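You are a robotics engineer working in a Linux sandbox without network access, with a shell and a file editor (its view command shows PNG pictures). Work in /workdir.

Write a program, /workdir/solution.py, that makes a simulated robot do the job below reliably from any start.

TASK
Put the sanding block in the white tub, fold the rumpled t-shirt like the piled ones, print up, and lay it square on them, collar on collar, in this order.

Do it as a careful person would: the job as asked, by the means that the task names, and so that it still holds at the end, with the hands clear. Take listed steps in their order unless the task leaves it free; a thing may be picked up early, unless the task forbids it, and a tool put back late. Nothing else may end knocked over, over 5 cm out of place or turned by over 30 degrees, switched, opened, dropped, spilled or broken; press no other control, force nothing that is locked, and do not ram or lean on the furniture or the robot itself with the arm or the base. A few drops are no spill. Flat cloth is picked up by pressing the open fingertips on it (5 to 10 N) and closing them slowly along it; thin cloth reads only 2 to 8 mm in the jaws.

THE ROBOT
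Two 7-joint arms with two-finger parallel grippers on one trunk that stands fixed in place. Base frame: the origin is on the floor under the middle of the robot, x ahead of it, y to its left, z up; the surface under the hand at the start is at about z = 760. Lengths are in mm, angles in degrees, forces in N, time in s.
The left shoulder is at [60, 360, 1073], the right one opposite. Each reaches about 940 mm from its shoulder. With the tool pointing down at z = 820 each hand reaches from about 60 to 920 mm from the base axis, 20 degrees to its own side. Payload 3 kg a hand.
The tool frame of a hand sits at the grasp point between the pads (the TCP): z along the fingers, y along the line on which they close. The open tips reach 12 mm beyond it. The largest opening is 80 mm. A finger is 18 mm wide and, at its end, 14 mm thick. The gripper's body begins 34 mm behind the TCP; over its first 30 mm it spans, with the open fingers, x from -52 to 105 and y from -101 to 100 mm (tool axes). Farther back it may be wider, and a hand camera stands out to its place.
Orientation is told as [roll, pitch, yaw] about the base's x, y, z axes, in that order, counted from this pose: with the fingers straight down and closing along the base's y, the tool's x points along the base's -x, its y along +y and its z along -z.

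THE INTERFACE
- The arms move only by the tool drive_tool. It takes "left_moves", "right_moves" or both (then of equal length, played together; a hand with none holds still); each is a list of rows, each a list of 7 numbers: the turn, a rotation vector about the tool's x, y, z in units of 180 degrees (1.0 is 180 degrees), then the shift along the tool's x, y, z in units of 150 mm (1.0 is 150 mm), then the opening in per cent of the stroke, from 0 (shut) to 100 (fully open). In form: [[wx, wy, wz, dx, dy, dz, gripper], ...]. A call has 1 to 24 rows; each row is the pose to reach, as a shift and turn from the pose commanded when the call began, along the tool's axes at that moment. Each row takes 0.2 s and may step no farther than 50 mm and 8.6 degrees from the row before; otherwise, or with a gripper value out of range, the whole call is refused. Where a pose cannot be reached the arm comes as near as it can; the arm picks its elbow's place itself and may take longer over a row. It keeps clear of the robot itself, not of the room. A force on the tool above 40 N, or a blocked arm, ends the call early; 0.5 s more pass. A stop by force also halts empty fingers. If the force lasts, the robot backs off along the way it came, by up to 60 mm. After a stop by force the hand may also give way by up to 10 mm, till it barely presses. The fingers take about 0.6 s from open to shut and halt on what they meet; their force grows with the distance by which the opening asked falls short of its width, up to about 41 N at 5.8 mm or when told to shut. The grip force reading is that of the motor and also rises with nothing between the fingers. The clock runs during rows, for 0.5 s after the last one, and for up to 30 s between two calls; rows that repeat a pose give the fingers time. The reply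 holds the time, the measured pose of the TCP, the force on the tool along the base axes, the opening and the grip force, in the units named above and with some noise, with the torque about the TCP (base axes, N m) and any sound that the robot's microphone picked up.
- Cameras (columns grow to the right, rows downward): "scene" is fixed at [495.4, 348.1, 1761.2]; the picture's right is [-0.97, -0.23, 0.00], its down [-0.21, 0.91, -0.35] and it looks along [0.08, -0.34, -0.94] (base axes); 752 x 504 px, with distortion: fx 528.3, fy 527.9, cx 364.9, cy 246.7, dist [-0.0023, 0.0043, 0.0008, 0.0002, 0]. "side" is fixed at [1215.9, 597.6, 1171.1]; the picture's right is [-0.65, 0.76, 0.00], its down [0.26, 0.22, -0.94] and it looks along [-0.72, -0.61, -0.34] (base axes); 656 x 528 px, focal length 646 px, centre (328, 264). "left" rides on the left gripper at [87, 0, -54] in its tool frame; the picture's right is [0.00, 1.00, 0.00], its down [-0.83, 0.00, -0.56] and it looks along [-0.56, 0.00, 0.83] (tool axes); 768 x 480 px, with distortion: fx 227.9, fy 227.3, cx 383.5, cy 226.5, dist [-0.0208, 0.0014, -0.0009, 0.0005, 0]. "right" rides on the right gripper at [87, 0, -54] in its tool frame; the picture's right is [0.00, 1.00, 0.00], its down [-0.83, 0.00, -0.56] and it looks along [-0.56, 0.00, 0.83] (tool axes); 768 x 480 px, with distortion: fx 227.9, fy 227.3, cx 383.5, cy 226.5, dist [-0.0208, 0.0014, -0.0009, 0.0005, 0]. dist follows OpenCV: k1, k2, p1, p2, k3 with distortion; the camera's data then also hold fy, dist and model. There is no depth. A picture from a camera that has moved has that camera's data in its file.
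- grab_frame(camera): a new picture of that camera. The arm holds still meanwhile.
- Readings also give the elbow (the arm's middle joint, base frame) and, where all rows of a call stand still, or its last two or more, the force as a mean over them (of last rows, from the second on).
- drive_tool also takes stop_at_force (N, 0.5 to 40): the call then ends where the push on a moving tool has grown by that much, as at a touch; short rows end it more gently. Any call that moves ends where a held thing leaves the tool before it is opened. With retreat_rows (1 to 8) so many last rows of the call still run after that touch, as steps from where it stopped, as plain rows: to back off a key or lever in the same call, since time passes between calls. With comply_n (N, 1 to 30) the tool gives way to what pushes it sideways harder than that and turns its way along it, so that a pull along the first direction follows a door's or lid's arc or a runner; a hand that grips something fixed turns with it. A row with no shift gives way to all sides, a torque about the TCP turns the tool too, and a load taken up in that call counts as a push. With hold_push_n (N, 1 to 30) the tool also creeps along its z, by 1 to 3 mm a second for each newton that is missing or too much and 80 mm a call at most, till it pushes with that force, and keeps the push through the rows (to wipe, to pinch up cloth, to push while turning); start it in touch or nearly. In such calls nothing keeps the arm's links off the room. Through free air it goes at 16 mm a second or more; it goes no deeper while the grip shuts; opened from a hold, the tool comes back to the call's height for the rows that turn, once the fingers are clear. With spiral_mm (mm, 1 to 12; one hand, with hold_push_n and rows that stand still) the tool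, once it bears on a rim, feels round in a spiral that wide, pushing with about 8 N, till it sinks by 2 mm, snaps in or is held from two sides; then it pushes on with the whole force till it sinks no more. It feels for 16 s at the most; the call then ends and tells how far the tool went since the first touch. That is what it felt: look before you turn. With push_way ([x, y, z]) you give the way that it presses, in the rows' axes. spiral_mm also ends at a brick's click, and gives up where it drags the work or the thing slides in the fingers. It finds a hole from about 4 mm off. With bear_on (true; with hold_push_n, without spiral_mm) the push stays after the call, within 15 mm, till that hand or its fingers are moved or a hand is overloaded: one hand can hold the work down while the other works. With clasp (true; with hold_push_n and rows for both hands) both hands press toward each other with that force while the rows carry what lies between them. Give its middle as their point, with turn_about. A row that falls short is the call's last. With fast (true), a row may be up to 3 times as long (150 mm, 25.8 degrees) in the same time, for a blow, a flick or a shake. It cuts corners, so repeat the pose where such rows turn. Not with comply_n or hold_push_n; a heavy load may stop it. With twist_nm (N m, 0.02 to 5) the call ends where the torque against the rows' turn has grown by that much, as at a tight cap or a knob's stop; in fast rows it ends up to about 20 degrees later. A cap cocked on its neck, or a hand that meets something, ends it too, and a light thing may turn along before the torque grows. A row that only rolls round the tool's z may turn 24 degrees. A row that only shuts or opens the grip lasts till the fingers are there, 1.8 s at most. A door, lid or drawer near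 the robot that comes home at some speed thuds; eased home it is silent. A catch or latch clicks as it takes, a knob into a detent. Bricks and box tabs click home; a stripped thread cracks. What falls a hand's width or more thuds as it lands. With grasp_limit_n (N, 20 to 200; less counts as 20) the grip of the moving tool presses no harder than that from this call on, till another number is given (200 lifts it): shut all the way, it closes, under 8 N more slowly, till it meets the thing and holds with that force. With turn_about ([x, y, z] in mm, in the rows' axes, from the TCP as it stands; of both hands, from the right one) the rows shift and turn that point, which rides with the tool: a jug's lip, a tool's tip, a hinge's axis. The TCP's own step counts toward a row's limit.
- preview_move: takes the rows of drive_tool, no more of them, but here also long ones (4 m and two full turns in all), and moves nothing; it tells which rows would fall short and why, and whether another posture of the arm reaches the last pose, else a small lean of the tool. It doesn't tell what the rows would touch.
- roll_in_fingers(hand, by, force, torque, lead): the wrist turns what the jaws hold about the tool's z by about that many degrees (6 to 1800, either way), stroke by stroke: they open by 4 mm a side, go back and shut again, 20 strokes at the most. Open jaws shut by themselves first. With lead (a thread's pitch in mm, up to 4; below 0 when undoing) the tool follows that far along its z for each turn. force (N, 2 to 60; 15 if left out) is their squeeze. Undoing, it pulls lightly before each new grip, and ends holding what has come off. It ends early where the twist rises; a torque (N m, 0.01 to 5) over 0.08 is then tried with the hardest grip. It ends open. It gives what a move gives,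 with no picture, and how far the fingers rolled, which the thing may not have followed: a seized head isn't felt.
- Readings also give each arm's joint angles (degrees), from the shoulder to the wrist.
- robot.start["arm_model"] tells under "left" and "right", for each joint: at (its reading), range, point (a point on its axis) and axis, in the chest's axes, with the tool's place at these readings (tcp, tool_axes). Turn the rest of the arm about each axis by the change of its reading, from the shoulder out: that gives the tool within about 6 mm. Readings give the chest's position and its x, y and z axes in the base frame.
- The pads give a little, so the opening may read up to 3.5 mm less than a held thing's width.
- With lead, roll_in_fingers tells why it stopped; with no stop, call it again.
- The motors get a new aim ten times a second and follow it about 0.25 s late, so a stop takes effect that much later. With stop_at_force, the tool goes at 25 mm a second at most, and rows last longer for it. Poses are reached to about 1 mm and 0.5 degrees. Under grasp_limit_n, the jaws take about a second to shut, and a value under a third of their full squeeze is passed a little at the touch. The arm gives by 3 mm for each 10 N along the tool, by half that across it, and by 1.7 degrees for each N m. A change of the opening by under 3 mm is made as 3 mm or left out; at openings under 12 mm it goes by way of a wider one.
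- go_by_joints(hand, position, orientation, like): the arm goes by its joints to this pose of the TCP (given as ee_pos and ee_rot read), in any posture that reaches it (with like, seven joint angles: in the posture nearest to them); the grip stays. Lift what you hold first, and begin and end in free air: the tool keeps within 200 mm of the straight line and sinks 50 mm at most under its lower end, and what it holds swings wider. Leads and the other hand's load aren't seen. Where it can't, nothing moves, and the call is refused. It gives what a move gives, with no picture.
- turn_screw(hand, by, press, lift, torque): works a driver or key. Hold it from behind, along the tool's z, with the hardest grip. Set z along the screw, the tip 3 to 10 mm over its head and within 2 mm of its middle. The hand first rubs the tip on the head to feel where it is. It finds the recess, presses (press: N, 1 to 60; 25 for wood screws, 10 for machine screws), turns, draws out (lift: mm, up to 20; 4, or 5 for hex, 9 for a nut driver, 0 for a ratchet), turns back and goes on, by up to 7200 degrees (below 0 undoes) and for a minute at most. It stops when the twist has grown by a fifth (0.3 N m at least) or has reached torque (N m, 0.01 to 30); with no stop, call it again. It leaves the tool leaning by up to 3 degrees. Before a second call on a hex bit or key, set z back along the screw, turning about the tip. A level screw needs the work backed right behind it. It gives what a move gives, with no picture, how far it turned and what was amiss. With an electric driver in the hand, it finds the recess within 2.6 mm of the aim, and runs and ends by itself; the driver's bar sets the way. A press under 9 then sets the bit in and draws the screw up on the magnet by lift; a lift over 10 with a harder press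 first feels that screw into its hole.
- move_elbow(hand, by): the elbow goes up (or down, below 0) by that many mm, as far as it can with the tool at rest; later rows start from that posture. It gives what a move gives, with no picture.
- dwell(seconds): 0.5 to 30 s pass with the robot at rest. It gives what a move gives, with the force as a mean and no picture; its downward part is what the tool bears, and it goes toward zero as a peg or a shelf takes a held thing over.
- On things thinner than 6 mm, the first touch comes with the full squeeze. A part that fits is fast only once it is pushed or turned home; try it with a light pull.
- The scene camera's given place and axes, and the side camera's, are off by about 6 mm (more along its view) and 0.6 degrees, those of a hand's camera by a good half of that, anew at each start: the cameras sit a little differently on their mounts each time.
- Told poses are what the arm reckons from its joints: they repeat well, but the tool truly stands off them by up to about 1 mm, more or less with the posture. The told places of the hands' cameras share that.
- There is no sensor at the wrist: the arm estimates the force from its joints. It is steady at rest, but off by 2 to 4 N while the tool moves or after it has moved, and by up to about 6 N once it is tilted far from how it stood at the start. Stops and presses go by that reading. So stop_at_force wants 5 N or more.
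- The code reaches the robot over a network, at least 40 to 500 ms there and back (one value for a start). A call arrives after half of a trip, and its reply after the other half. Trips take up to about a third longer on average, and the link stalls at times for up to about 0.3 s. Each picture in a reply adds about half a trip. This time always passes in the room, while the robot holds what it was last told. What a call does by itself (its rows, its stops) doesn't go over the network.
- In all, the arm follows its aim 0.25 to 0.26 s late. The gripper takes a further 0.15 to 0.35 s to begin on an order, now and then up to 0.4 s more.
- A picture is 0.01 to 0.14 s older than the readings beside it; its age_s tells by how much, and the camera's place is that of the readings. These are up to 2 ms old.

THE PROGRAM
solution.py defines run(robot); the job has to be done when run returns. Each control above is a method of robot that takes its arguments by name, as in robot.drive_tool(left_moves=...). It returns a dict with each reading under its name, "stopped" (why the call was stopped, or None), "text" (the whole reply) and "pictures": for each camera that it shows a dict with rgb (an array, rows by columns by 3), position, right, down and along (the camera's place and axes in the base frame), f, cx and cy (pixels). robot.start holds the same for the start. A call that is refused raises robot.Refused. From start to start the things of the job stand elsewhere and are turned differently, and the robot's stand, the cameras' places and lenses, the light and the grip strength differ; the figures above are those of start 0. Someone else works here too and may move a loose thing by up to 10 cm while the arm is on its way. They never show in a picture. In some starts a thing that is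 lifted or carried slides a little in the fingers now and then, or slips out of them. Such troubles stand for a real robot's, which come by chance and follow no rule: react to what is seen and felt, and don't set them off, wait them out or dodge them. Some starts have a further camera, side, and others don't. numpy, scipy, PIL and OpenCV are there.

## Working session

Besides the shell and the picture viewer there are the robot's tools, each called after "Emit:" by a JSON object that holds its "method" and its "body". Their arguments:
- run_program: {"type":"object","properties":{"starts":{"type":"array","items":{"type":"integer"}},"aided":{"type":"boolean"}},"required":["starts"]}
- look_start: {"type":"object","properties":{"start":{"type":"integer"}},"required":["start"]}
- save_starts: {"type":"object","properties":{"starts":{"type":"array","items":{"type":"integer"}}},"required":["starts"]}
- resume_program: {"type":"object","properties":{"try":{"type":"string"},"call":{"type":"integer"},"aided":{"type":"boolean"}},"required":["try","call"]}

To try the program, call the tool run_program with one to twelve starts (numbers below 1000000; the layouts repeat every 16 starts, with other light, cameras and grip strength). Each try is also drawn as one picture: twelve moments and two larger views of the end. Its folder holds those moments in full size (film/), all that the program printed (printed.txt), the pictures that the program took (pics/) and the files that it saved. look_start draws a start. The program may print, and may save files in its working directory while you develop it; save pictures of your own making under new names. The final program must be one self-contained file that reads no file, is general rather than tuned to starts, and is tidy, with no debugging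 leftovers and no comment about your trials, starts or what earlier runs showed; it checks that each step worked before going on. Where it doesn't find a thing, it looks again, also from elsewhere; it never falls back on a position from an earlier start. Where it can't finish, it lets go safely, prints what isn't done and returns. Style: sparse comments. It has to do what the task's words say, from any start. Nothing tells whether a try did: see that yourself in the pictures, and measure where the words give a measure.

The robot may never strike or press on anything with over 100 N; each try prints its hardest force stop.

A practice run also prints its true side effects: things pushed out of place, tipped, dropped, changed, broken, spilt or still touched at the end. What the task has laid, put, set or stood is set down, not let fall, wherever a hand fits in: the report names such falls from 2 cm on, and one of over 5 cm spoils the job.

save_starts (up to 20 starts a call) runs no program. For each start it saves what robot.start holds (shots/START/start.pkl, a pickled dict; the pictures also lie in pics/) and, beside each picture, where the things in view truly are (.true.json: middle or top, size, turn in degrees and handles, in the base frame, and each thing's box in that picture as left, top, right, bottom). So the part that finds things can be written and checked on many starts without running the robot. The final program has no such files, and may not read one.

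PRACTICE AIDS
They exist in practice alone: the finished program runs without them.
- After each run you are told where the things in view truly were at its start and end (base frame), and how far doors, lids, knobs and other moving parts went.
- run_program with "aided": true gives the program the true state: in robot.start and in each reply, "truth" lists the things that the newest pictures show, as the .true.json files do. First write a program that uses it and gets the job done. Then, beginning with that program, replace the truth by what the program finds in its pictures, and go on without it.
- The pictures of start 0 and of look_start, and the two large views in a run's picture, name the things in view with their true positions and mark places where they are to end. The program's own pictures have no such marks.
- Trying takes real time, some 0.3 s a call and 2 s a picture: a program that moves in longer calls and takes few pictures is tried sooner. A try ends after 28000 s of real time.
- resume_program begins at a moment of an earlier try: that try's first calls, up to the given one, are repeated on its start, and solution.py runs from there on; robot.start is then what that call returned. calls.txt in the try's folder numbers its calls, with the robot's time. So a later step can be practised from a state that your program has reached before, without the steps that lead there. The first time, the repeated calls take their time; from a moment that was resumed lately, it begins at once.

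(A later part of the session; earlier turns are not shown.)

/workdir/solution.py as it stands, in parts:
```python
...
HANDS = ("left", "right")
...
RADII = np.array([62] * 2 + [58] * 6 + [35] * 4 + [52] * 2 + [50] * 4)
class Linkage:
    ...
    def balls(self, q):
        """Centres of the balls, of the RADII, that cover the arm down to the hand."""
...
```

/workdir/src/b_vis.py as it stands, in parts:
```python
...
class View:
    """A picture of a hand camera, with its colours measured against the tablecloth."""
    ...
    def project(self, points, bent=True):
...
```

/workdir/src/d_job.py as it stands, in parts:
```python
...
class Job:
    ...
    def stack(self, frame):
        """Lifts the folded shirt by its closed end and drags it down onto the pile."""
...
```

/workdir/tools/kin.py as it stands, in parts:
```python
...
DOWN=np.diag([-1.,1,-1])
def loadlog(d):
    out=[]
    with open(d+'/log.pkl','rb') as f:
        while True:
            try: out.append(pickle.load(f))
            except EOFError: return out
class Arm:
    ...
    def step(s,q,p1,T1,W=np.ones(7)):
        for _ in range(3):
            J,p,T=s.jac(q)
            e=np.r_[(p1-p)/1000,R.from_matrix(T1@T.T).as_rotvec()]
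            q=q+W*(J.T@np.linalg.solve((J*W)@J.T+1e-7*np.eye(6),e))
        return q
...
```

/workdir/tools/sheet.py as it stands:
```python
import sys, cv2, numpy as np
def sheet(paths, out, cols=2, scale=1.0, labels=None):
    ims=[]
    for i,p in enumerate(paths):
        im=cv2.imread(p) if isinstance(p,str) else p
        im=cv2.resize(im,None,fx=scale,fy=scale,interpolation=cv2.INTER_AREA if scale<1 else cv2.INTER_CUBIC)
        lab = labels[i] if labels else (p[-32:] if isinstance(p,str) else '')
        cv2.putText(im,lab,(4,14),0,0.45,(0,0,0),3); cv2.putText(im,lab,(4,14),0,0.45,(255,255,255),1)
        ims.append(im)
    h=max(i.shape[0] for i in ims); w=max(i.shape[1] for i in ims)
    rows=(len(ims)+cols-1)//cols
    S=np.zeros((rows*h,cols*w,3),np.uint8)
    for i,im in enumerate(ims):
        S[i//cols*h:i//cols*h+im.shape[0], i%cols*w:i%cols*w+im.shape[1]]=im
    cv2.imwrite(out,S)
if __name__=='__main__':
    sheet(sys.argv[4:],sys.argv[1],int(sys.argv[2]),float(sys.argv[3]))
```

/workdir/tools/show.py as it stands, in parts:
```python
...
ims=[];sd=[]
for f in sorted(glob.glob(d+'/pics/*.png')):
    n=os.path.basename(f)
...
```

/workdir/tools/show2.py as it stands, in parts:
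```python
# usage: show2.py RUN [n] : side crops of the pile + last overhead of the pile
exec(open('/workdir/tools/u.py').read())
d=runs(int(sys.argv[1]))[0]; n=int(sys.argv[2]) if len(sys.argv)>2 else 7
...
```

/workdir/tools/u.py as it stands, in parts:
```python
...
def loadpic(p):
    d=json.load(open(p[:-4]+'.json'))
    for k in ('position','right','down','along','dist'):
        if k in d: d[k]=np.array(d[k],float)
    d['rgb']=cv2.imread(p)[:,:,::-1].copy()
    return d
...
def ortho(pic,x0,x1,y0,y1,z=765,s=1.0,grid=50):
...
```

Emit:
{"method": "run_program", "body": {"starts": [0,2,5,9,13,15], "aided": true}}

```text
start 0: the program ran to its end; ended at 259 s after 112 calls; force stops 0; side effects: none; picture: runs/033_start0/film.png
truly, at the start (base frame, mm): sanding block middle [602.0, -239.0, 774.0], turned -116.0 degrees; shirt tub top [816.0, 253.0, 764.0], turned -90.0 degrees; yellow t-shirt middle [502.0, 30.0, 792.0], its own corners (two of the hem, then the upper outer ends) [[423.0, 34.0, 761.0], [496.0, 34.0, 761.0], [540.0, -74.0, 761.0], [456.0, 112.0, 761.0]], the middle of its top edge [583.0, -2.0, 765.0], 20% lying open; folded yellow t-shirt middle [519.0, 337.0, 800.0], turned -92.0 degrees; folded yellow t-shirt middle [518.0, 326.0, 779.0], turned -94.0 degrees; shirt pile board middle [518.0, 332.0, 764.0], turned -93.0 degrees; drying box door middle [901.0, -226.0, 887.0], turned to 0.0 degrees (shut 0.0, open 110.0); drying box plug middle [820.0, -598.0, 920.0], turned 180.0 degrees; drying box knob middle [894.0, -404.0, 840.0], turned to -35.0 degrees (shut -35.0, open 35.0); white tub middle [816.0, 253.0, 800.0], turned -90.0 degrees; paint cup middle [820.0, 450.0, 790.0], turned -90.0 degrees;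 drying box cord middle [871.0, -540.0, 791.0]
truly, at the end (base frame, mm): sanding block middle [843.0, 255.0, 778.0], turned -180.0 degrees; shirt tub top [816.0, 253.0, 764.0], turned -90.0 degrees; yellow t-shirt middle [489.0, 345.0, 822.0], its own corners (two of the hem, then the upper outer ends) [[614.0, 398.0, 812.0], [612.0, 283.0, 832.0], [476.0, 268.0, 824.0], [436.0, 354.0, 822.0]], the middle of its top edge [565.0, 331.0, 822.0], 27% lying open; folded yellow t-shirt middle [519.0, 337.0, 800.0], turned -92.0 degrees; folded yellow t-shirt middle [518.0, 326.0, 779.0], turned -94.0 degrees; shirt pile board middle [518.0, 332.0, 764.0], turned -93.0 degrees; white tub middle [816.0, 253.0, 800.0], turned -90.0 degrees; paint cup middle [820.0, 450.0, 790.0], turned -90.0 degrees
truly, parts that move: drying box door turns from 0 (shut) to 110 (open) degrees: 0 at the start, 0 to 0 on the way, 0 at the end; drying box knob turns from -35 (shut) to 35 (open) degrees: -35 at the start, -35 to -35 on the way, -35 at the end; press screw turns from 0 (shut) to 1620 (open) degrees: 0 at the start, 0 to 0 on the way, 0 at the end; kitchen scale tare button slides from 0 (shut) to 2 (open) mm: -0 at the start, -0 to -0 on the way, -0 at the end; press ram slides from 0 (shut) to 36 (open) mm: 0 at the start, 0 to 0 on the way, 0 at the end; press plate slides from 0 (shut) to 14 (open) mm: -0 at the start, -0 to -0 on the way, -0 at the end
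tubfit 0.92 [2] survey [350, -572, 906] [[814, 257], 91] [[508, 334], -3]
[7] block [[602, -245], 66] close [[602, -240], 63]
[12] block gripped r[602,-240,778,64,0,0] w52.4
[21] block down stopped in row 1 (right hand): r[450,-181,778,-54,0,0] w52.4
[30] block [[447, -184], 307] close [[450, -178], 305]
[34] block gripped l[450,-179,779,-55,0,0] w52.4
tubfit 0.92 [39] tub close [[816, 254], 90]
[45] block down stopped in row 1 (left hand):  l[839,255,783,0,0,0] w52.4
hemcost 5.7 [53] lay_out None None
l off 0.00 r off 0.33 [66] pinched l[451,113,778,24,0,0] w4.3 r[543,-78,777,162,0,0] w2.5
[76] taut 428 the force on the tool changed  l[549,52,1201,-1,-1,0] w4.0 r[550,-376,1199,0,0,0] w2.8
hemcost 0.0 flat? len 275 skew -18 body 98..276 sh -1000 [88] lay_out [[729, -283], [705, 23]] None
l off 0.05 r off 0.02 [102] pinched l[692,10,775,64,0,0] w4.0 r[714,-272,775,4,0,0] w2.5
hemcost -0.7 flat? len 421 skew -1 body 154..162 sh 180 [122] lay_out [[770, -308], [766, 2]] 2
l off 0.14 r off 0.05 [133] pinched l[422,-330,776,2,0,0] w3.1 r[749,-297,775,3,0,0] w2.5
[136] folded l[418,-231,789,2,0,0] w3.1 r[745,-216,779,2,0,0] w2.5
[148] edge [107, 106, 107, 108, 109, 111, 111, 111, 112, 112, 112, 112, 110, 109, 109, 113, 109, 109, 109, 110] [421, -8]
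l off 0.08 r off 0.05 [158] pinched l[738,-13,774,2,0,0] w2.8 r[460,36,776,2,0,0] w4.0
[162] folded l[740,-92,780,2,-4,-7] w2.5 r[466,-137,790,2,0,0] w4.0
[171] edge [88, 89, 92, 94, 97, 98, 97, 97, 98, 97, 96, 95, 93, 94, 95, 96, 96, 95, 96, 94] [421, -2]
[179] patted None l[514,-162,816,2,0,0] w71.9
l off 0.08 r off 0.04 [190] pinched l[763,-86,778,-58,-18,-7] w3.4 r[768,-235,775,93,0,4] w3.4
[197] folded l[370,-98,815,-58,0,0] w3.1 r[376,-249,815,92,0,0] w3.4
[208] pile [[513, 339], -3]
[211] packet 235 436 -103 98 -5
l off 0.00 [223] pinched l[514,-169,779,-88,0,0] w5.3
[235] laid l[431,344,840,-93,-1,-20] w5.0
[256] patted None l[550,381,868,-3,0,0] w30.1
TRUE {'corners':[[618,403,831],[415,446,823],[405,249,829],[607,275,826]],'top_z':847,'neck':[565,331,822]}

start 2: the program crashed; ended at 234 s after 100 calls; force stops 0; side effects: shirt is still touched; picture: runs/033_start2/film.png
truly, at the start (base frame, mm): sanding block middle [482.0, -246.0, 774.0], turned -100.0 degrees; shirt tub top [663.0, 292.0, 764.0], turned -92.0 degrees; yellow t-shirt middle [377.0, 70.0, 792.0], its own corners (two of the hem, then the upper outer ends) [[298.0, 68.0, 761.0], [371.0, 74.0, 761.0], [423.0, -30.0, 761.0], [325.0, 149.0, 761.0]], the middle of its top edge [460.0, 45.0, 765.0], 21% lying open; folded yellow t-shirt middle [369.0, 390.0, 800.0], turned -89.0 degrees; white tub middle [663.0, 292.0, 800.0], turned -92.0 degrees; folded yellow t-shirt middle [369.0, 382.0, 779.0], turned -92.0 degrees; drying box door middle [751.0, -176.0, 887.0], turned to 0.0 degrees (shut 0.0, open 110.0); shirt pile board middle [368.0, 385.0, 764.0], turned -91.0 degrees; paint cup middle [670.0, 500.0, 790.0], turned -90.0 degrees; drying box knob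 middle [744.0, -354.0, 840.0], turned to -35.0 degrees (shut -35.0, open 35.0); bead jar lid middle [820.0, 510.0, 847.0], turned -90.0 degrees
truly, at the end (base frame, mm): sanding block middle [693.0, 296.0, 778.0], turned 1.0 degrees; shirt tub top [663.0, 292.0, 764.0], turned -92.0 degrees; yellow t-shirt middle [379.0, 386.0, 837.0], its own corners (two of the hem, then the upper outer ends) [[457.0, 424.0, 815.0], [466.0, 389.0, 812.0], [488.0, 279.0, 781.0], [324.0, 415.0, 840.0]], the middle of its top edge [456.0, 372.0, 846.0], 24% lying open; folded yellow t-shirt middle [369.0, 390.0, 800.0], turned -89.0 degrees; folded yellow t-shirt middle [369.0, 382.0, 779.0], turned -92.0 degrees; shirt pile board middle [368.0, 385.0, 764.0], turned -91.0 degrees; white tub middle [663.0, 292.0, 800.0], turned -92.0 degrees; 34 mm flat brush middle [428.0, 802.0, 774.0], turned -155.0 degrees; paint cup middle [670.0, 500.0, 790.0], turned -90.0 degrees; glue bowl middle [670.0, 615.0, 780.0], turned -90.0 degrees
truly, parts that move: drying box door turns from 0 (shut) to 110 (open) degrees: 0 at the start, 0 to 0 on the way, 0 at the end; drying box knob turns from -35 (shut) to 35 (open) degrees: -35 at the start, -35 to -35 on the way, -35 at the end; press screw turns from 0 (shut) to 1620 (open) degrees: 0 at the start, 0 to 0 on the way, 0 at the end; kitchen scale tare button slides from 0 (shut) to 2 (open) mm: -0 at the start, -0 to -0 on the way, -0 at the end; press ram slides from 0 (shut) to 36 (open) mm: 0 at the start, 0 to 0 on the way, 0 at the end; press plate slides from 0 (shut) to 14 (open) mm: -0 at the start, -0 to -0 on the way, -0 at the end; drying box fan turns from 0 (shut) to 360 (open) degrees: 0 at the start, 0 to 0 on the way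, 0 at the end
6,49,775,50,-1,-1] w3.6 r[538,-234,774,5,0,0] w0.0
spreading: a pinch took no cloth
hemcost -0.2 flat? len 259 skew -2 body 147..222 sh -1000 [91] lay_out [[555, -243], [531, 69]] None
l off 0.06 r off 0.02 [104] pinched l[518,56,776,50,-1,0] w3.7 r[538,-232,777,5,0,0] w1.8
hemcost 0.2 flat? len 431 skew 0 body 143..159 sh 180 [121] lay_out [[620, -254], [612, 46]] 1
l off 0.16 r off 0.01 [131] pinched l[268,-284,776,1,0,0] w2.4 r[594,-248,775,1,1,0] w2.0
[134] folded l[265,-164,788,1,0,0] w2.4 r[591,-165,780,1,0,0] w2.0
[140] edge [99, 105, 107, 107, 106, 108, 108, 109, 109, 109, 110, 110, 110, 109, 111, 111, 110, 110, 108, 107] [431, -10]
l off 0.01 r off 0.03 [150] pinched l[589,32,776,1,0,0] w3.0 r[321,96,776,1,0,0] w1.9
[154] folded l[590,-37,780,1,0,0] w3.0 r[324,-87,790,1,0,0] w1.9
[162] edge [89, 89, 91, 94, 100, 106, 107, 107, 107, 106, 106, 106, 105, 103, 103, 104, 102, 98, 99, 91] [429, -7]
[171] patted None l[362,-108,815,1,0,0] w72.0
{m14 s0 n3/25} l off 0.05 r off 0.06 [187] pinched l[597,-35,778,-89,0,4] w4.5 r[610,-184,776,91,0,4] w3.8
[195] folded l[225,-40,816,-89,0,0] w4.3 r[218,-190,815,91,0,26] w3.7
{m16 s40 n3/4} [208] pile [[364, 390], 0]
[210] packet 224 439 -106 100 -3
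r off 0.00 [222] pinched r[374,-110,778,91,0,0] w6.8
SHORT [[282.0, 390.0, 841.0, 90.0, 0.0, -30.0, 0.0]] time: 233.4
left_ee_pos: [259.8, 679.6, 1098.5]
left_ee_rot: [-0.3, 0.2, 0.2]
left_contact_force: [-0.9, 0.0, -1.3]
left_wrist_torque: [-0.03, -0.09, -0.1]
left_width: 79.8
left_grasp_force: 0.1
left_joint angles: [-148.7, 85.9, 124.8, 138.5, -59.7, 109.2, -3.6]
left_elbow: [-171.1, 579.9, 1142.1]
right_ee_pos: [304.7, 390.4, 880.2]
right_ee_rot: [-25.4, -0.2, 90.0]
right_contact_force: [1.5, -1.1, 2.1]
right_wrist_torque: [0.21, 0.27, 0.11]
right_width: 6.4
right_grasp_force: 28.0
right_joint angles: [57.6, 60.3, 33.2, 62.4, -59.1, 67.7, 11.0]
right_elbow: [187.0, -75.1, 1170.1]
right hand ou
Traceback (most recent call last):
  File "solution.py", line 1193, in run
    job.stack(frame)
    ~~~~~~~~~^^^^^^^
  File "solution.py", line 1136, in stack
    arms.move(*rows)
    ~~~~~~~~~^^^^^^^
  File "solution.py", line 181, in move
    raise Trouble(f"a move was stopped: {stopped}")
<run_path>.Trouble: a move was stopped: a hand fell short of its goal

start 5: the program crashed; ended at 48 s after 28 calls; force stops 0; side effects: none; picture: runs/033_start5/film.png
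truly, at the start (base frame, mm): sanding block middle [478.0, -350.0, 774.0], turned -111.0 degrees; shirt tub top [650.0, 198.0, 764.0], turned -88.0 degrees; yellow t-shirt middle [345.0, -44.0, 792.0], its own corners (two of the hem, then the upper outer ends) [[274.0, -79.0, 761.0], [337.0, -43.0, 761.0], [429.0, -116.0, 761.0], [265.0, 5.0, 761.0]], the middle of its top edge [431.0, -32.0, 765.0], 20% lying open; drying box door middle [751.0, -276.0, 887.0], turned to 0.0 degrees (shut 0.0, open 110.0); drying box knob middle [744.0, -454.0, 840.0], turned to -35.0 degrees (shut -35.0, open 35.0); white tub middle [650.0, 198.0, 800.0], turned -88.0 degrees; press screw middle [970.0, 119.0, 963.0], turned to 0.0 degrees (shut 0.0, open 1620.0); drying box plug middle [670.0, -648.0, 920.0], turned 180.0 degrees; press ram middle [970.0, 100.0, 861.0], slid to 0.0 (shut 0.0, open 36.0); drying box cord middle [721.0, -590.0, 791.0]; press plate middle [970.0, 100.0, 829.0], slid to -0.0 (shut 0.0, open 14.0); bead jar lid middle [820.0, 410.0, 847.0], turned -90.0 degrees; paint cup middle [670.0, 400.0, 790.0], turned -90.0 degrees; folded yellow t-shirt middle [369.0, 226.0, 800.0], turned -87.0 degrees
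truly, at the end (base frame, mm): sanding block middle [343.0, -221.0, 774.0], turned 113.0 degrees; shirt tub top [650.0, 198.0, 764.0], turned -88.0 degrees; yellow t-shirt middle [345.0, -44.0, 792.0], its own corners (two of the hem, then the upper outer ends) [[274.0, -79.0, 761.0], [337.0, -43.0, 761.0], [429.0, -116.0, 761.0], [265.0, 5.0, 761.0]], the middle of its top edge [431.0, -32.0, 765.0], 20% lying open; folded yellow t-shirt middle [369.0, 226.0, 800.0], turned -87.0 degrees; folded yellow t-shirt middle [370.0, 219.0, 779.0], turned -90.0 degrees; shirt pile board middle [368.0, 221.0, 764.0], turned -88.0 degrees
truly, parts that move: drying box door turns from 0 (shut) to 110 (open) degrees: 0 at the start, 0 to 0 on the way, 0 at the end; drying box knob turns from -35 (shut) to 35 (open) degrees: -35 at the start, -35 to -35 on the way, -35 at the end; press screw turns from 0 (shut) to 1620 (open) degrees: 0 at the start, 0 to 0 on the way, 0 at the end; press ram slides from 0 (shut) to 36 (open) mm: 0 at the start, 0 to 0 on the way, 0 at the end; press plate slides from 0 (shut) to 14 (open) mm: -0 at the start, -0 to -0 on the way, -0 at the end
tubfit 0.96 [2] survey [202, -616, 752] [[634, 202], 92] [[354, 225], 3]
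[7] block [[479, -349], 68] close [[480, -353], 77]
[11] block gripped r[480,-353,778,76,0,0] w53.6
[22] block down stopped in row 1 (right hand): r[342,-220,778,-64,0,0] w53.3
{m-25 s0 n4/25} block: the arms have no room for that move
{m-31 s0 n4/25} block: the arms have no room for that move
{m-28 s0 n4/25} block: the arms have no room for that move
{m-32 s0 n4/25} block: the arms have no room for that move
{m-32 s0 n4/25} block: the arms have no room for that move
{m-29 s0 n4/25} block: the arms have no room for that move
{m-33 s0 n4/25} block: the arms have no room for that move
Traceback (most recent call last):
  File "solution.py", line 1188, in run
    job.put_block(view)
    ~~~~~~~~~~~~~^^^^^^
  File "solution.py", line 943, in put_block
    raise Trouble("the sanding block is not in the tub")
<run_path>.Trouble: the sanding block is not in the tub

start 9: the program crashed; ended at 186 s after 74 calls; force stops 0; side effects: none; picture: runs/033_start9/film.png
truly, at the start (base frame, mm): sanding block middle [620.0, -261.0, 774.0], turned -91.0 degrees; shirt tub top [758.0, 199.0, 764.0], turned -89.0 degrees; yellow t-shirt middle [433.0, -14.0, 792.0], its own corners (two of the hem, then the upper outer ends) [[354.0, -15.0, 761.0], [427.0, -10.0, 761.0], [479.0, -114.0, 761.0], [382.0, 65.0, 761.0]], the middle of its top edge [516.0, -40.0, 765.0], 20% lying open; folded yellow t-shirt middle [474.0, 224.0, 800.0], turned -88.0 degrees; white tub middle [758.0, 199.0, 800.0], turned -89.0 degrees; folded yellow t-shirt middle [473.0, 216.0, 779.0], turned -90.0 degrees; shirt pile board middle [472.0, 219.0, 764.0], turned -89.0 degrees; paint cup middle [770.0, 400.0, 790.0], turned -90.0 degrees; bead jar lid middle [920.0, 410.0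, 847.0], turned -90.0 degrees; glue bowl middle [770.0, 515.0, 780.0], turned -90.0 degrees; bead jar middle [920.0, 410.0, 805.0], turned -90.0 degrees; drying box door middle [851.0, -276.0, 887.0], turned to 0.0 degrees (shut 0.0, open 110.0)
truly, at the end (base frame, mm): sanding block middle [787.0, 204.0, 778.0], turned -2.0 degrees; shirt tub top [758.0, 199.0, 764.0], turned -89.0 degrees; yellow t-shirt middle [516.0, -204.0, 767.0], its own corners (two of the hem, then the upper outer ends) [[742.0, -138.0, 772.0], [731.0, -245.0, 777.0], [408.0, -300.0, 779.0], [383.0, -140.0, 768.0]], the middle of its top edge [322.0, -205.0, 762.0], 63% lying open; folded yellow t-shirt middle [474.0, 224.0, 800.0], turned -88.0 degrees; drying box door middle [851.0, -276.0, 887.0], turned to 0.0 degrees (shut 0.0, open 110.0); folded yellow t-shirt middle [473.0, 216.0, 779.0], turned -90.0 degrees; shirt pile board middle [472.0, 219.0, 764.0], turned -89.0 degrees
truly, parts that move: drying box door turns from 0 (shut) to 110 (open) degrees: 0 at the start, 0 to 0 on the way, 0 at the end; drying box knob turns from -35 (shut) to 35 (open) degrees: -35 at the start, -35 to -35 on the way, -35 at the end; press screw turns from 0 (shut) to 1620 (open) degrees: 0 at the start, 0 to 0 on the way, 0 at the end; kitchen scale tare button slides from 0 (shut) to 2 (open) mm: -0 at the start, -0 to -0 on the way, -0 at the end; press ram slides from 0 (shut) to 36 (open) mm: 0 at the start, 0 to 0 on the way, 0 at the end; press plate slides from 0 (shut) to 14 (open) mm: -0 at the start, -0 to -0 on the way, -0 at the end; drying box fan turns from 0 (shut) to 360 (open) degrees: 0 at the start, 0 to 0 on the way, 0 at the end
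tubfit 0.93 [2] survey [310, -616, 854] [[750, 203], 91] [[464, 225], 1]
[8] block [[619, -264], 269] close [[618, -256], 95]
[14] block gripped r[618,-256,778,-85,0,0] w53.3
[21] block down stopped in row 1 (right hand): r[410,-221,778,-59,0,0] w53.0
{m11 s0 n4/25} [31] block [[409, -224], 297] close [[412, -216], 302]
[36] block gripped l[412,-216,778,-58,0,0] w53.6
tubfit 0.91 [42] tub close [[755, 204], 92]
[48] block down stopped in row 1 (left hand):  l[779,204,782,2,0,0] w53.3
[57] lay_out None None
l off 0.00 r off 0.00 [71] pinched l[383,63,779,-108,11,-4] w5.0 r[486,-117,776,-27,0,0] w3.1
[80] taut 418 the force on the tool changed  l[508,2,1198,0,0,0] w2.8 r[509,-416,1198,0,0,0] w2.8
hemcost 0.7 flat? len 237 skew -12 body 105..217 sh -1000 [93] lay_out [[646, -312], [636, -8]] None
l off 0.09 r off 0.02 [109] pinched l[622,-21,775,62,0,0] w3.7 r[631,-299,774,2,0,0] w3.1
hemcost -0.6 flat? len 417 skew 1 body 142..157 sh 158 [129] lay_out [[738, -358], [732, -58]] 0
l off 0.07 r off 0.02 [142] pinched l[391,-373,776,1,0,-10] w3.4 r[712,-353,774,1,1,0] w2.8
[145] folded l[388,-276,789,0,0,0] w3.1 r[709,-268,778,0,0,0] w2.5
[158] edge [104, 105, 107, 107, 107, 109, 109, 111, 111, 110, 110, 110, 108, 108, 114, 118, 108, 105, 101, 99] [415, -4]
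l off 0.14 r off 0.05 [169] pinched l[710,-80,775,0,0,0] w1.9 r[392,-64,776,1,0,0] w3.4
[172] folded l[709,-133,778,1,-4,-6] w1.9 r[391,-130,789,0,0,0] w3.4
[185] edge [101, 103, 107, 107, 109, 109, 111, 111, 110, 110, 110, 110, 112, 114, 114, 114, 115, 113, 113, 85] [413, 1]
{m-8 s0 n3/25} Traceback (most recent call last):
  File "<frozen runpy>", line 203, in _run_module_as_main
  File "<frozen runpy>", line 88, in _run_code
  File "solution.py", line 1192, in run
    job.fold_shirt(frame, outline)
    ~~~~~~~~~~~~~~^^^^^^^^^^^^^^^^
  File "solution.py", line 1104, in fold_shirt
    self.pat([frame.at(u, 0) for u in (360, 325, 290, 255)], TABLE + 8, frame.heading, 72)
    ~~~~~~~~^^^^^^^^^^^^^^^^^^^^^^^^^^^^^^^^^^^^^^^^^^^^^^^^^^^^^^^^^^^^^^^^^^^^^^^^^^^^^^
  File "solution.py", line 1094, in pat
    self.travel({h: changed(states[0], up=70)}, [{h: s} for s in states])
    ~~~~~~~~~~~^^^^^^^^^^^^^^^^^^^^^^^^^^^^^^^^^^^^^^^^^^^^^^^^^^^^^^^^^^
  File "solution.py", line 783, in travel
    raise Blocked("the arms have no room for that move")
<run_path>.Blocked: the arms have no room for that move

start 13: the program crashed; ended at 157 s after 70 calls; force stops 0; side effects: none; picture: runs/033_start13/film.png
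truly, at the start (base frame, mm): sanding block middle [696.0, -160.0, 774.0], turned 127.0 degrees; shirt tub top [845.0, 305.0, 764.0], turned -90.0 degrees; yellow t-shirt middle [543.0, 49.0, 792.0], its own corners (two of the hem, then the upper outer ends) [[469.0, 21.0, 761.0], [536.0, 50.0, 761.0], [619.0, -31.0, 761.0], [468.0, 107.0, 761.0]], the middle of its top edge [630.0, 52.0, 765.0], 20% lying open; folded yellow t-shirt middle [567.0, 382.0, 800.0], turned -87.0 degrees; folded yellow t-shirt middle [568.0, 375.0, 779.0], turned -89.0 degrees; shirt pile board middle [566.0, 377.0, 764.0], turned -88.0 degrees; drying box door middle [951.0, -176.0, 887.0], turned to 0.0 degrees (shut 0.0, open 110.0); drying box knob middle [944.0, -354.0, 840.0], turned to -35.0 degrees (shut -35.0, open 35.0)
truly, at the end (base frame, mm): sanding block middle [870.0, 313.0, 778.0], turned -177.0 degrees; shirt tub top [845.0, 305.0, 764.0], turned -90.0 degrees; yellow t-shirt middle [588.0, -96.0, 768.0], its own corners (two of the hem, then the upper outer ends) [[808.0, -35.0, 787.0], [800.0, -151.0, 787.0], [464.0, -186.0, 777.0], [491.0, -52.0, 778.0]], the middle of its top edge [394.0, -101.0, 762.0], 56% lying open; drying box door middle [951.0, -176.0, 887.0], turned to 0.0 degrees (shut 0.0, open 110.0); drying box knob middle [944.0, -354.0, 840.0], turned to -35.0 degrees (shut -35.0, open 35.0); drying box cord middle [922.0, -490.0, 791.0]; white tub middle [845.0, 305.0, 800.0], turned -90.0 degrees; drying box plug middle [870.0, -548.0, 920.0], turned -180.0 degrees; press plate middle [1170.0, 200.0, 829.0], slid to -0.0 (shut 0.0, open 14.0)
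truly, parts that move: drying box door turns from 0 (shut) to 110 (open) degrees: 0 at the start, 0 to 0 on the way, 0 at the end; drying box knob turns from -35 (shut) to 35 (open) degrees: -35 at the start, -35 to -35 on the way, -35 at the end; kitchen scale tare button slides from 0 (shut) to 2 (open) mm: -0 at the start, -0 to -0 on the way, -0 at the end; press plate slides from 0 (shut) to 14 (open) mm: -0 at the start, -0 to -0 on the way, -0 at the end; press screw turns from 0 (shut) to 1620 (open) degrees: 0 at the start, 0 to 0 on the way, 0 at the end
95] [415, -5]
l off 0.10 r off 0.05 [131] pinched l[777,41,776,0,0,0] w3.8 r[478,95,776,0,0,0] w2.7
[134] folded l[777,-22,781,0,-4,-7] w3.8 r[477,-54,789,0,0,0] w2.7
[142] edge [84, 80, 86, 91, 93, 93, 95, 97, 99, 99, 99, 99, 97, 97, 99, 99, 99, 93, 87, 71] [415, -4]
[151] patted None l[547,-93,816,0,0,0] w71.8
SHORT [[794.0, -26.0, 842.0, -60.0, -17.0, -6.0, 36.0], [794.0, -172.0, 842.0, 90.0, -0.0, 4.0, 36.0]] time: 157.0
left_ee_pos: [793.9, -25.5, 865.1]
left_ee_rot: [-3.8, -17.8, -59.2]
left_contact_force: [-0.6, -0.6, 0.4]
left_wrist_torque: [0.2, 0.05, -0.06]
left_width: 35.7
left_grasp_force: 0.1
left_joint angles: [-145.8, -63.8, 163.6, 53.4, 33.9, 54.5, -49.1]
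left_elbow: [336.1, 200.1, 1141.0]
left hand out of reach, approached as far as the arm can: row 18 (row 18: the arm would meet the other arm; short by 24.0 mm and 0.0 degrees)
right_ee_pos: [795.1, -173.1, 843.4]
right_ee_rot: [3.9, -0.2, 90.1]
right_contact_force: [-0.9, -0.9, -0.3]
right_wrist_torque: [0.21, 0.05, 0.17]
right_width:
Traceback (most recent call last):
  File "solution.py", line 1192, in run
    job.fold_shirt(frame, outline)
    ~~~~~~~~~~~~~~^^^^^^^^^^^^^^^^
  File "solution.py", line 1105, in fold_shirt
    self.fold_hem(frame, outline)
    ~~~~~~~~~~~~~^^^^^^^^^^^^^^^^
  File "solution.py", line 1083, in fold_hem
    self.fold(wishes, ends, 0.42, 8 * frame.u, outline)
    ~~~~~~~~~^^^^^^^^^^^^^^^^^^^^^^^^^^^^^^^^^^^^^^^^^^
  File "solution.py", line 1057, in fold
    self.follow(*self.pinch(self.room.plans(wishes, onward), outline), step=24)
                 ~~~~~~~~~~^^^^^^^^^^^^^^^^^^^^^^^^^^^^^^^^^^^^^^^^^^
  File "solution.py", line 972, in pinch
    goals, *legs = self.approach(plans)
                   ~~~~~~~~~~~~~^^^^^^^
  File "solution.py", line 963, in approach
    self.travel({h: changed(s, up=70) for h, s in legs[0].items()}, legs)
    ~~~~~~~~~~~^^^^^^^^^^^^^^^^^^^^^^^^^^^^^^^^^^^^^^^^^^^^^^^^^^^^^^^^^^
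  File "solution.py", line 788, in travel
    self.follow(*legs)
    ~~~~~~~~~~~^^^^^^^
  File "solution.py", line 745, in follow
    self.arms.move(*rows)
    ~~~~~~~~~~~~~~^^^^^^^
  File "solution.py", line 181, in move
    raise Trouble(f"a move was stopped: {stopped}")
<run_path>.Trouble: a move was stopped: a hand fell short of its goal

start 15: the program crashed; ended at 208 s after 90 calls; force stops 0; side effects: shirt is still touched; picture: runs/033_start15/film.png
truly, at the start (base frame, mm): sanding block middle [493.0, -201.0, 774.0], turned -29.0 degrees; shirt tub top [646.0, 295.0, 764.0], turned -87.0 degrees; yellow t-shirt middle [332.0, 82.0, 792.0], its own corners (two of the hem, then the upper outer ends) [[258.0, 54.0, 761.0], [325.0, 83.0, 761.0], [409.0, 2.0, 761.0], [257.0, 139.0, 761.0]], the middle of its top edge [419.0, 85.0, 765.0], 21% lying open; drying box door middle [751.0, -176.0, 887.0], turned to 0.0 degrees (shut 0.0, open 110.0); white tub middle [646.0, 295.0, 800.0], turned -87.0 degrees; folded yellow t-shirt middle [364.0, 362.0, 800.0], turned -91.0 degrees; drying box knob middle [744.0, -354.0, 840.0], turned to -35.0 degrees (shut -35.0, open 35.0); folded yellow t-shirt middle [362.0, 352.0, 779.0], turned -93.0 degrees; shirt pile board middle [362.0, 357.0, 764.0], turned -92.0 degrees; paint cup middle [670.0, 500.0, 790.0], turned -90.0 degrees; drying box plug middle [670.0, -548.0, 920.0], turned 180.0 degrees; bead jar lid middle [820.0, 510.0, 847.0], turned -90.0 degrees; drying box cord middle [721.0, -490.0, 791.0]; glue bowl middle [670.0, 615.0, 780.0], turned -90.0 degrees; bead jar middle [820.0, 510.0, 805.0], turned -90.0 degrees
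truly, at the end (base frame, mm): sanding block middle [670.0, 300.0, 778.0], turned 2.0 degrees; shirt tub top [646.0, 295.0, 764.0], turned -87.0 degrees; yellow t-shirt middle [379.0, 370.0, 839.0], its own corners (two of the hem, then the upper outer ends) [[476.0, 445.0, 794.0], [494.0, 368.0, 806.0], [484.0, 304.0, 808.0], [307.0, 384.0, 845.0]], the middle of its top edge [439.0, 373.0, 825.0], 23% lying open; folded yellow t-shirt middle [364.0, 362.0, 800.0], turned -91.0 degrees; folded yellow t-shirt middle [362.0, 352.0, 779.0], turned -93.0 degrees; shirt pile board middle [362.0, 357.0, 764.0], turned -92.0 degrees; white tub middle [646.0, 295.0, 800.0], turned -87.0 degrees; 34 mm flat brush middle [428.0, 802.0, 774.0], turned -155.0 degrees; paint cup middle [670.0, 500.0, 790.0], turned -90.0 degrees
truly, parts that move: drying box door turns from 0 (shut) to 110 (open) degrees: 0 at the start, 0 to 0 on the way, 0 at the end; drying box knob turns from -35 (shut) to 35 (open) degrees: -35 at the start, -35 to -35 on the way, -35 at the end; press screw turns from 0 (shut) to 1620 (open) degrees: 0 at the start, 0 to 0 on the way, 0 at the end; press plate slides from 0 (shut) to 14 (open) mm: -0 at the start, -0 to -0 on the way, -0 at the end; press ram slides from 0 (shut) to 36 (open) mm: 0 at the start, 0 to 0 on the way, 0 at the end
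] w2.8
[60] taut 505 the force on the tool changed  l[393,141,1200,0,0,0] w1.0 r[394,-364,1200,0,0,0] w2.4
hemcost 0.1 flat? len 289 skew 14 body 117..255 sh -1000 [72] lay_out [[519, -297], [583, 11]] None
{m54 s20 n3/2} l off 0.03 r off 0.05 [87] pinched l[566,1,776,33,0,0] w3.8 r[507,-283,776,-12,0,0] w2.4
hemcost -0.7 flat? len 429 skew -0 body 152..161 sh 173 [109] lay_out [[619, -263], [614, 48]] 1
l off 0.09 r off 0.04 [118] pinched l[286,-293,776,1,0,0] w2.4 r[594,-256,775,1,0,0] w2.1
[121] folded l[282,-161,789,1,0,0] w2.4 r[592,-164,781,1,0,0] w2.1
[129] edge [106, 108, 108, 109, 111, 111, 112, 112, 113, 113, 113, 113, 112, 112, 112, 113, 111, 113, 110, 108] [427, -2]
l off 0.04 r off 0.06 [138] pinched l[590,32,775,1,0,0] w4.2 r[319,86,776,1,0,0] w3.1
[142] folded l[590,-45,780,1,1,0] w4.2 r[322,-83,790,1,0,0] w3.1
[150] edge [92, 92, 93, 93, 95, 96, 98, 98, 99, 97, 97, 98, 98, 100, 103, 103, 101, 97, 94, 88] [426, 0]
[159] patted None l[362,-111,816,1,0,0] w71.8
l off 0.07 r off 0.03 [168] pinched l[609,-36,778,-89,0,4] w3.5 r[611,-192,776,91,0,4] w3.8
[176] folded l[214,-41,815,-89,0,0] w3.1 r[219,-198,816,91,0,28] w3.8
[182] pile [[355, 362], -1]
[185] packet 230 448 -111 100 -5
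r off 0.00 [197] pinched r[368,-117,779,91,0,0] w4.5
SHORT [[273.0, 363.0, 841.0, 89.0, -1.0, -30.0, 0.0]] time: 208.1
left_ee_pos: [259.8, 680.0, 1099.3]
left_ee_rot: [0.2, 0.2, 0.0]
left_contact_force: [-0.7, 0.2, -1.6]
left_wrist_torque: [-0.13, -0.09, 0.09]
left_width: 79.8
left_grasp_force: 0.1
left_joint angles: [-148.9, 85.7, 125.0, 138.6, -59.8, 109.0, -3.9]
left_elbow: [-172.0, 579.1, 1144.1]
right_ee_pos: [290.8, 363.4, 871.2]
right_ee_rot: [-26.6, 0.2, 89.1]
right_contact_force: [0.1, -1.5, 0.5]
right_wrist_torque: [0.2, 0.17, 0.08]
right_width: 4.2
right_grasp_force: 34.9
right_joint angles: [58.4, 53.4, 27.9, 74.0, -56.2, 63.1, 15.9]
right_elbow: [183.0, -87.0, 1202.8]
right hand out o
Traceback (most recent call last):
  File "solution.py", line 1193, in run
    job.stack(frame)
    ~~~~~~~~~^^^^^^^
  File "solution.py", line 1136, in stack
    arms.move(*rows)
    ~~~~~~~~~^^^^^^^
  File "solution.py", line 181, in move
    raise Trouble(f"a move was stopped: {stopped}")
<run_path>.Trouble: a move was stopped: a hand fell short of its goal
```

```bash
cd /workdir; cat > /tmp/a.py <<'EOF'
exec(open('tools/kin.py').read())
for n in (13,2,15,0,9,5):
    L=loadlog(f'runs/033_start{n}'); prev=None
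    for i,(name,kw,r) in enumerate(L):
        if 'left_joint angles' not in r: continue
        for h in ('left','right'):
            q=np.array(r[h+'_joint angles'])
            if prev is not None:
                p=np.array(prev[h+'_joint angles'])
                if max(abs(q[0]),abs(q[2]))>90 and max(abs(p[0]),abs(p[2]))<=90:
                    print(n,i,h,round(r['time']),p.round(),np.round(prev[h+'_ee_pos']),np.round(prev[h+'_ee_rot']),'->',q.round(),np.round(r[h+'_ee_pos']),np.round(r[h+'_ee_rot']),round(r['time']-prev['time'],1),len(kw.get(h+'_moves',[])))
        for line in r['text'].split('\n'):
            if 'out of reach' in line or 'posture' in line: print('   ',n,i,line[:170])
        prev=r
EOF
python3 /tmp/a.py; python3 - <<'EOF'
import cv2,glob,numpy as np
a=cv2.imread('/workdir/runs/033_start0/film.png'); cv2.imwrite('/workdir/view/a.png',a[600:])
EOF
```

```text
13 67 left 146 [-25. -60.  19. 159.  17.  80. -18.] [ 322.  362. 1099.] [-0.  0. -0.] -> [-80. -42. 127. 115.  46.  47.  20.] [444. -92. 850.] [ 0. -0.  0.] 4.4 14
    13 70 left hand out of reach, approached as far as the arm can: row 18 (row 18: the arm would meet the other arm; short by 24.0 mm and 0.0 degrees)
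2 88 left 203 [-12.  18.  75. 149. -36.  31.   6.] [213. -40. 865.] [  0.   0. -89.] -> [-32.  20.  98. 149. -33.  39.   4.] [213. -40. 910.] [  0.   0. -89.] 1.1 1
    2 100 right hand out of reach, approached as far as the arm can: row 8 (row 8: the arm would meet the other arm; short by 23.0 mm and 2.0 degrees)
15 76 left 173 [ -2.  61.  46.  90. -47.  54. -29.] [609. -36. 778.] [ -4.  -0. -89.] -> [-36.  19.  92. 140. -26.  45. -13.] [316. -36. 941.] [ -1.   0. -89.] 4.7 20
15 80 left 182 [ -8.  14.  74. 151. -28.  28.   2.] [202. -41. 865.] [  0.  -0. -89.] -> [-112.   50.  126.  136.  -28.   98.   34.] [ 394.  355. 1100.] [-0. 20. -0.] 3.7 14
    15 90 right hand out of reach, approached as far as the arm can: row 6 (row 6: the arm would meet the other arm; short by 13.0 mm and 1.0 degrees)
0 90 left 208 [  1.  33.  56. 126. -42.  43.  28.] [358. -99. 866.] [  0.   0. -58.] -> [-80.  23.  92. 110. -17.  92.  19.] [ 547.  334. 1099.] [ 0. 20.  0.] 4.0 15
```

View /workdir/view/a.png

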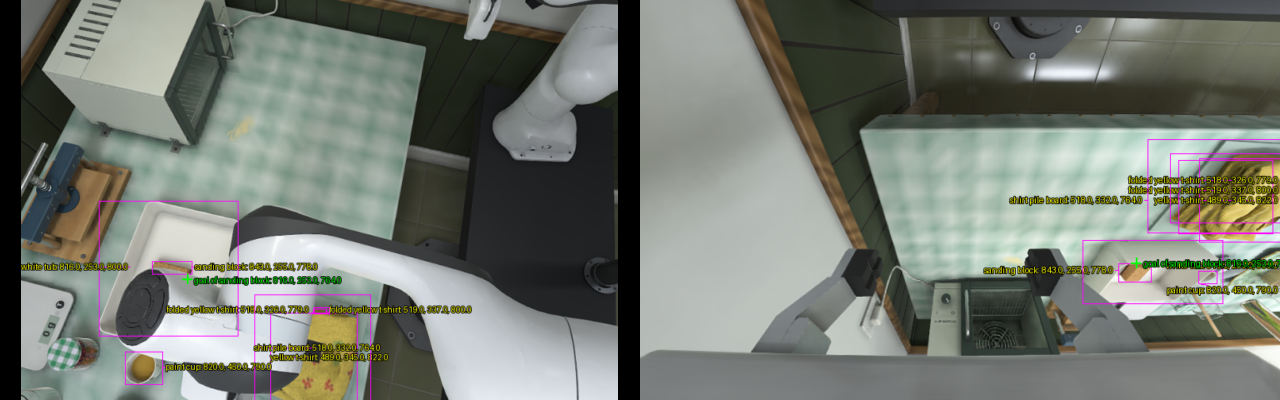

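```bash
cd /workdir; cat > /tmp/a.py <<'EOF'
exec(open('solution.py').read())
exec(open('tools/kin.py').read())
def rowsof(prev,h,moves):
    p=np.array(prev[h+'_ee_pos']); T=R.from_euler('xyz',prev[h+'_ee_rot'],degrees=True).as_matrix()@DOWN
    return [(p+T@np.array(m[3:6])*150,T@R.from_rotvec(np.array(m[:3])*np.pi).as_matrix()) for m in moves]
for n in (13,15,0,9):
    L=loadlog(f'runs/033_start{n}'); prev=L[0][2]; A={h:Arm(prev['arm_model'][h]) for h in HANDS}
    print('==',n)
    for i,(name,kw,r) in enumerate(L):
        if 'left_joint angles' not in r: continue
        for h in HANDS:
            if h+'_moves' in kw and not r['stopped']:
                q=np.radians(prev[h+'_joint angles'])
                for p,T in rowsof(prev,h,kw[h+'_moves']): q=A[h].step(q,p,T)
                e=np.array(r[h+'_joint angles'])-np.degrees(q)
                if abs(e[2])>7: print(i,h[0],np.round(prev[h+'_joint angles']).astype(int),np.round(prev[h+'_ee_pos']).astype(int),'->',np.round(r[h+'_joint angles']).astype(int),np.round(r[h+'_ee_pos']).astype(int),round(r[h+'_ee_rot'][2]),'model',np.degrees(q[:3]).round())
        prev=r
EOF
python3 /tmp/a.py
```

```text
== 13
56 l [-14 -58  11 160  10  78 -10] [ 320  360 1100] -> [  6  64  34  55 -32  70  35] [776  43 875] 0 model [11. 61. 24.]
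70 l [-94 -50 129  98  46  55  17] [547 -93 855] -> [-146  -64  164   53   34   54  -49] [794 -26 865] -59 model [-138.  -70.  147.]
== 15
48 l [ -9 -58   8 160   7  77  -7] [ 320  360 1100] -> [ 36  52  43  91 -41  54  94] [ 284 -292  839] 1 model [-75. -52. 137.]
56 l [ 15  32  49 127 -41  38  94] [ 282 -130  839] -> [ -8 -58   7 160   6  78  -6] [ 317  359 1100] 0 model [-115.   84.  138.]
== 0
106 l [-137   17  128  160  -26   33   11] [431 388 902] -> [-127  -12  129  153   27   22  -26] [471 385 834] -3 model [-139.  -10.  140.]
110 l [-118  -12  117  139   18   37  -18] [550 380 909] -> [-110   -7  109  109    6   89   -2] [ 554  338 1100] 0 model [ 646.   58. -462.]
== 9
```

```bash
cd /workdir; cat > /tmp/a.py <<'EOF'
exec(open('solution.py').read())
exec(open('tools/kin.py').read())
for n in (13,0,2,15,9):
    L=loadlog(f'runs/033_start{n}'); K={h:Linkage(L[0][2],h) for h in HANDS}
    out=[]
    for i,(name,kw,r) in enumerate(L):
        if 'left_joint angles' not in r: continue
        b={h:K[h].balls(np.radians(r[h+'_joint angles'])) for h in HANDS}
        D=np.linalg.norm(b['left'][:,None]-b['right'],axis=2)-RADII-RADII[:,None]
        out.append((round(D.min()),i,tuple(int(k) for k in np.unravel_index(D.argmin(),D.shape)),'STOP' if 'other arm' in r['text'] else ''))
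        if 'other arm' in r['text']: print(out[-1], b['right'][-6:].round().tolist(), r['right_joint angles'])
    print(n,sorted(out)[:4])
EOF
python3 /tmp/a.py
```

```text
(78, 70, (15, 13), 'STOP') [[727.0, -204.0, 1055.0], [701.0, -134.0, 1057.0], [804.0, -174.0, 972.0], [807.0, -174.0, 1022.0], [811.0, -174.0, 1072.0], [813.0, -174.0, 1102.0]] [3.4, 58.6, 17.5, 62.5, -15.3, 64.9, -69.8]
13 [(5, 53, (17, 8), ''), (14, 52, (17, 8), ''), (15, 46, (17, 7), ''), (15, 51, (17, 8), '')]
0 [(22, 58, (17, 7), ''), (24, 57, (17, 7), ''), (25, 65, (17, 8), ''), (36, 68, (7, 17), '')]
(134, 100, (0, 17), 'STOP') [[231.0, 303.0, 1074.0], [165.0, 289.0, 1043.0], [249.0, 390.0, 998.0], [228.0, 390.0, 1043.0], [206.0, 390.0, 1088.0], [193.0, 389.0, 1115.0]] [57.6, 60.3, 33.2, 62.4, -59.1, 67.7, 11.0]
2 [(-1, 85, (16, 13), ''), (0, 86, (16, 13), ''), (6, 89, (16, 13), ''), (12, 87, (16, 13), '')]
(119, 90, (0, 17), 'STOP') [[218.0, 281.0, 1067.0], [153.0, 261.0, 1035.0], [233.0, 365.0, 987.0], [210.0, 365.0, 1032.0], [188.0, 366.0, 1077.0], [174.0, 366.0, 1104.0]] [58.4, 53.4, 27.9, 74.0, -56.2, 63.1, 15.9]
15 [(2, 77, (16, 13), ''), (2, 78, (16, 13), ''), (12, 79, (16, 13), ''), (13, 51, (13, 13), '')]
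9 [(17, 29, (16, 13), ''), (22, 32, (16, 13), ''), (22, 33, (16, 13), ''), (29, 62, (17, 7), '')]
```

```bash
cd /workdir; cat > tools/ov.py <<'EOF'
# usage: ov.py RUN start[,start..] [last n] : orthos of the last n overhead pictures, centred on the loose shirt/pile
exec(open('/workdir/tools/u.py').read())
n=int(sys.argv[3]) if len(sys.argv)>3 else 4
half=int(sys.argv[4]) if len(sys.argv)>4 else 160
skip=int(sys.argv[5]) if len(sys.argv)>5 else 0
R=[]
for st in sys.argv[2].split(','):
    d='/workdir/runs/%03d_start%s'%(int(sys.argv[1]),st); ims=[]
    fs=[f for f in sorted(glob.glob(d+'/pics/*.png')) if ('left' in f or 'right' in f) and loadpic(f)['position'][2]>1090]
    for f in fs[len(fs)-n-skip:len(fs)-skip]:
        pic=loadpic(f); e=pic['position']; al=np.array(pic['along'])
        left='left' in f; z=835 if left else 778
        c=np.array([e[0]+(25 if left else 0),e[1]])
        rgb=ortho(pic,c[0]-330,c[0]+330,c[1]-250,c[1]+250,z=z,s=0.25,grid=False) if 0 else None
        v=View.__new__(View); v.picture=pic; v.eye=e
        P=np.stack(np.meshgrid(np.arange(c[0]-300,c[0]+300,6),np.arange(c[1]-200,c[1]+200,6)),-1).reshape(-1,2)
        uv=v.project(np.c_[P,np.full(len(P),z)]).round().astype(int).clip(0,[767,479]); col=pic['rgb'][uv[:,1],uv[:,0]].astype(float)+6
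        m=np.log(col[:,1]/col[:,2])>0.45
        if m.any(): c=np.median(P[m],0).round()
        im=ortho(pic,c[0]-half,c[0]+half,c[1]-half*0.9,c[1]+half*0.9,z=z,s=200/half); cv2.putText(im,st+':'+os.path.basename(f)[:5],(35,30),0,.5,(0,0,255),1); ims.append(im)
    R+=ims
H=max(i.shape[0] for i in R);W=max(i.shape[1] for i in R)
R=[np.pad(i,((0,H-i.shape[0]),(0,W-i.shape[1]),(0,0))) for i in R]
per=4 if n!=3 else 3
while len(R)%per: R.append(R[0]*0)
cv2.imwrite('/workdir/view/a.png',np.vstack([np.hstack(R[i:i+per]) for i in range(0,len(R),per)]))
EOF
python3 tools/ov.py 33 0 4 
```

```text
(no output)
```

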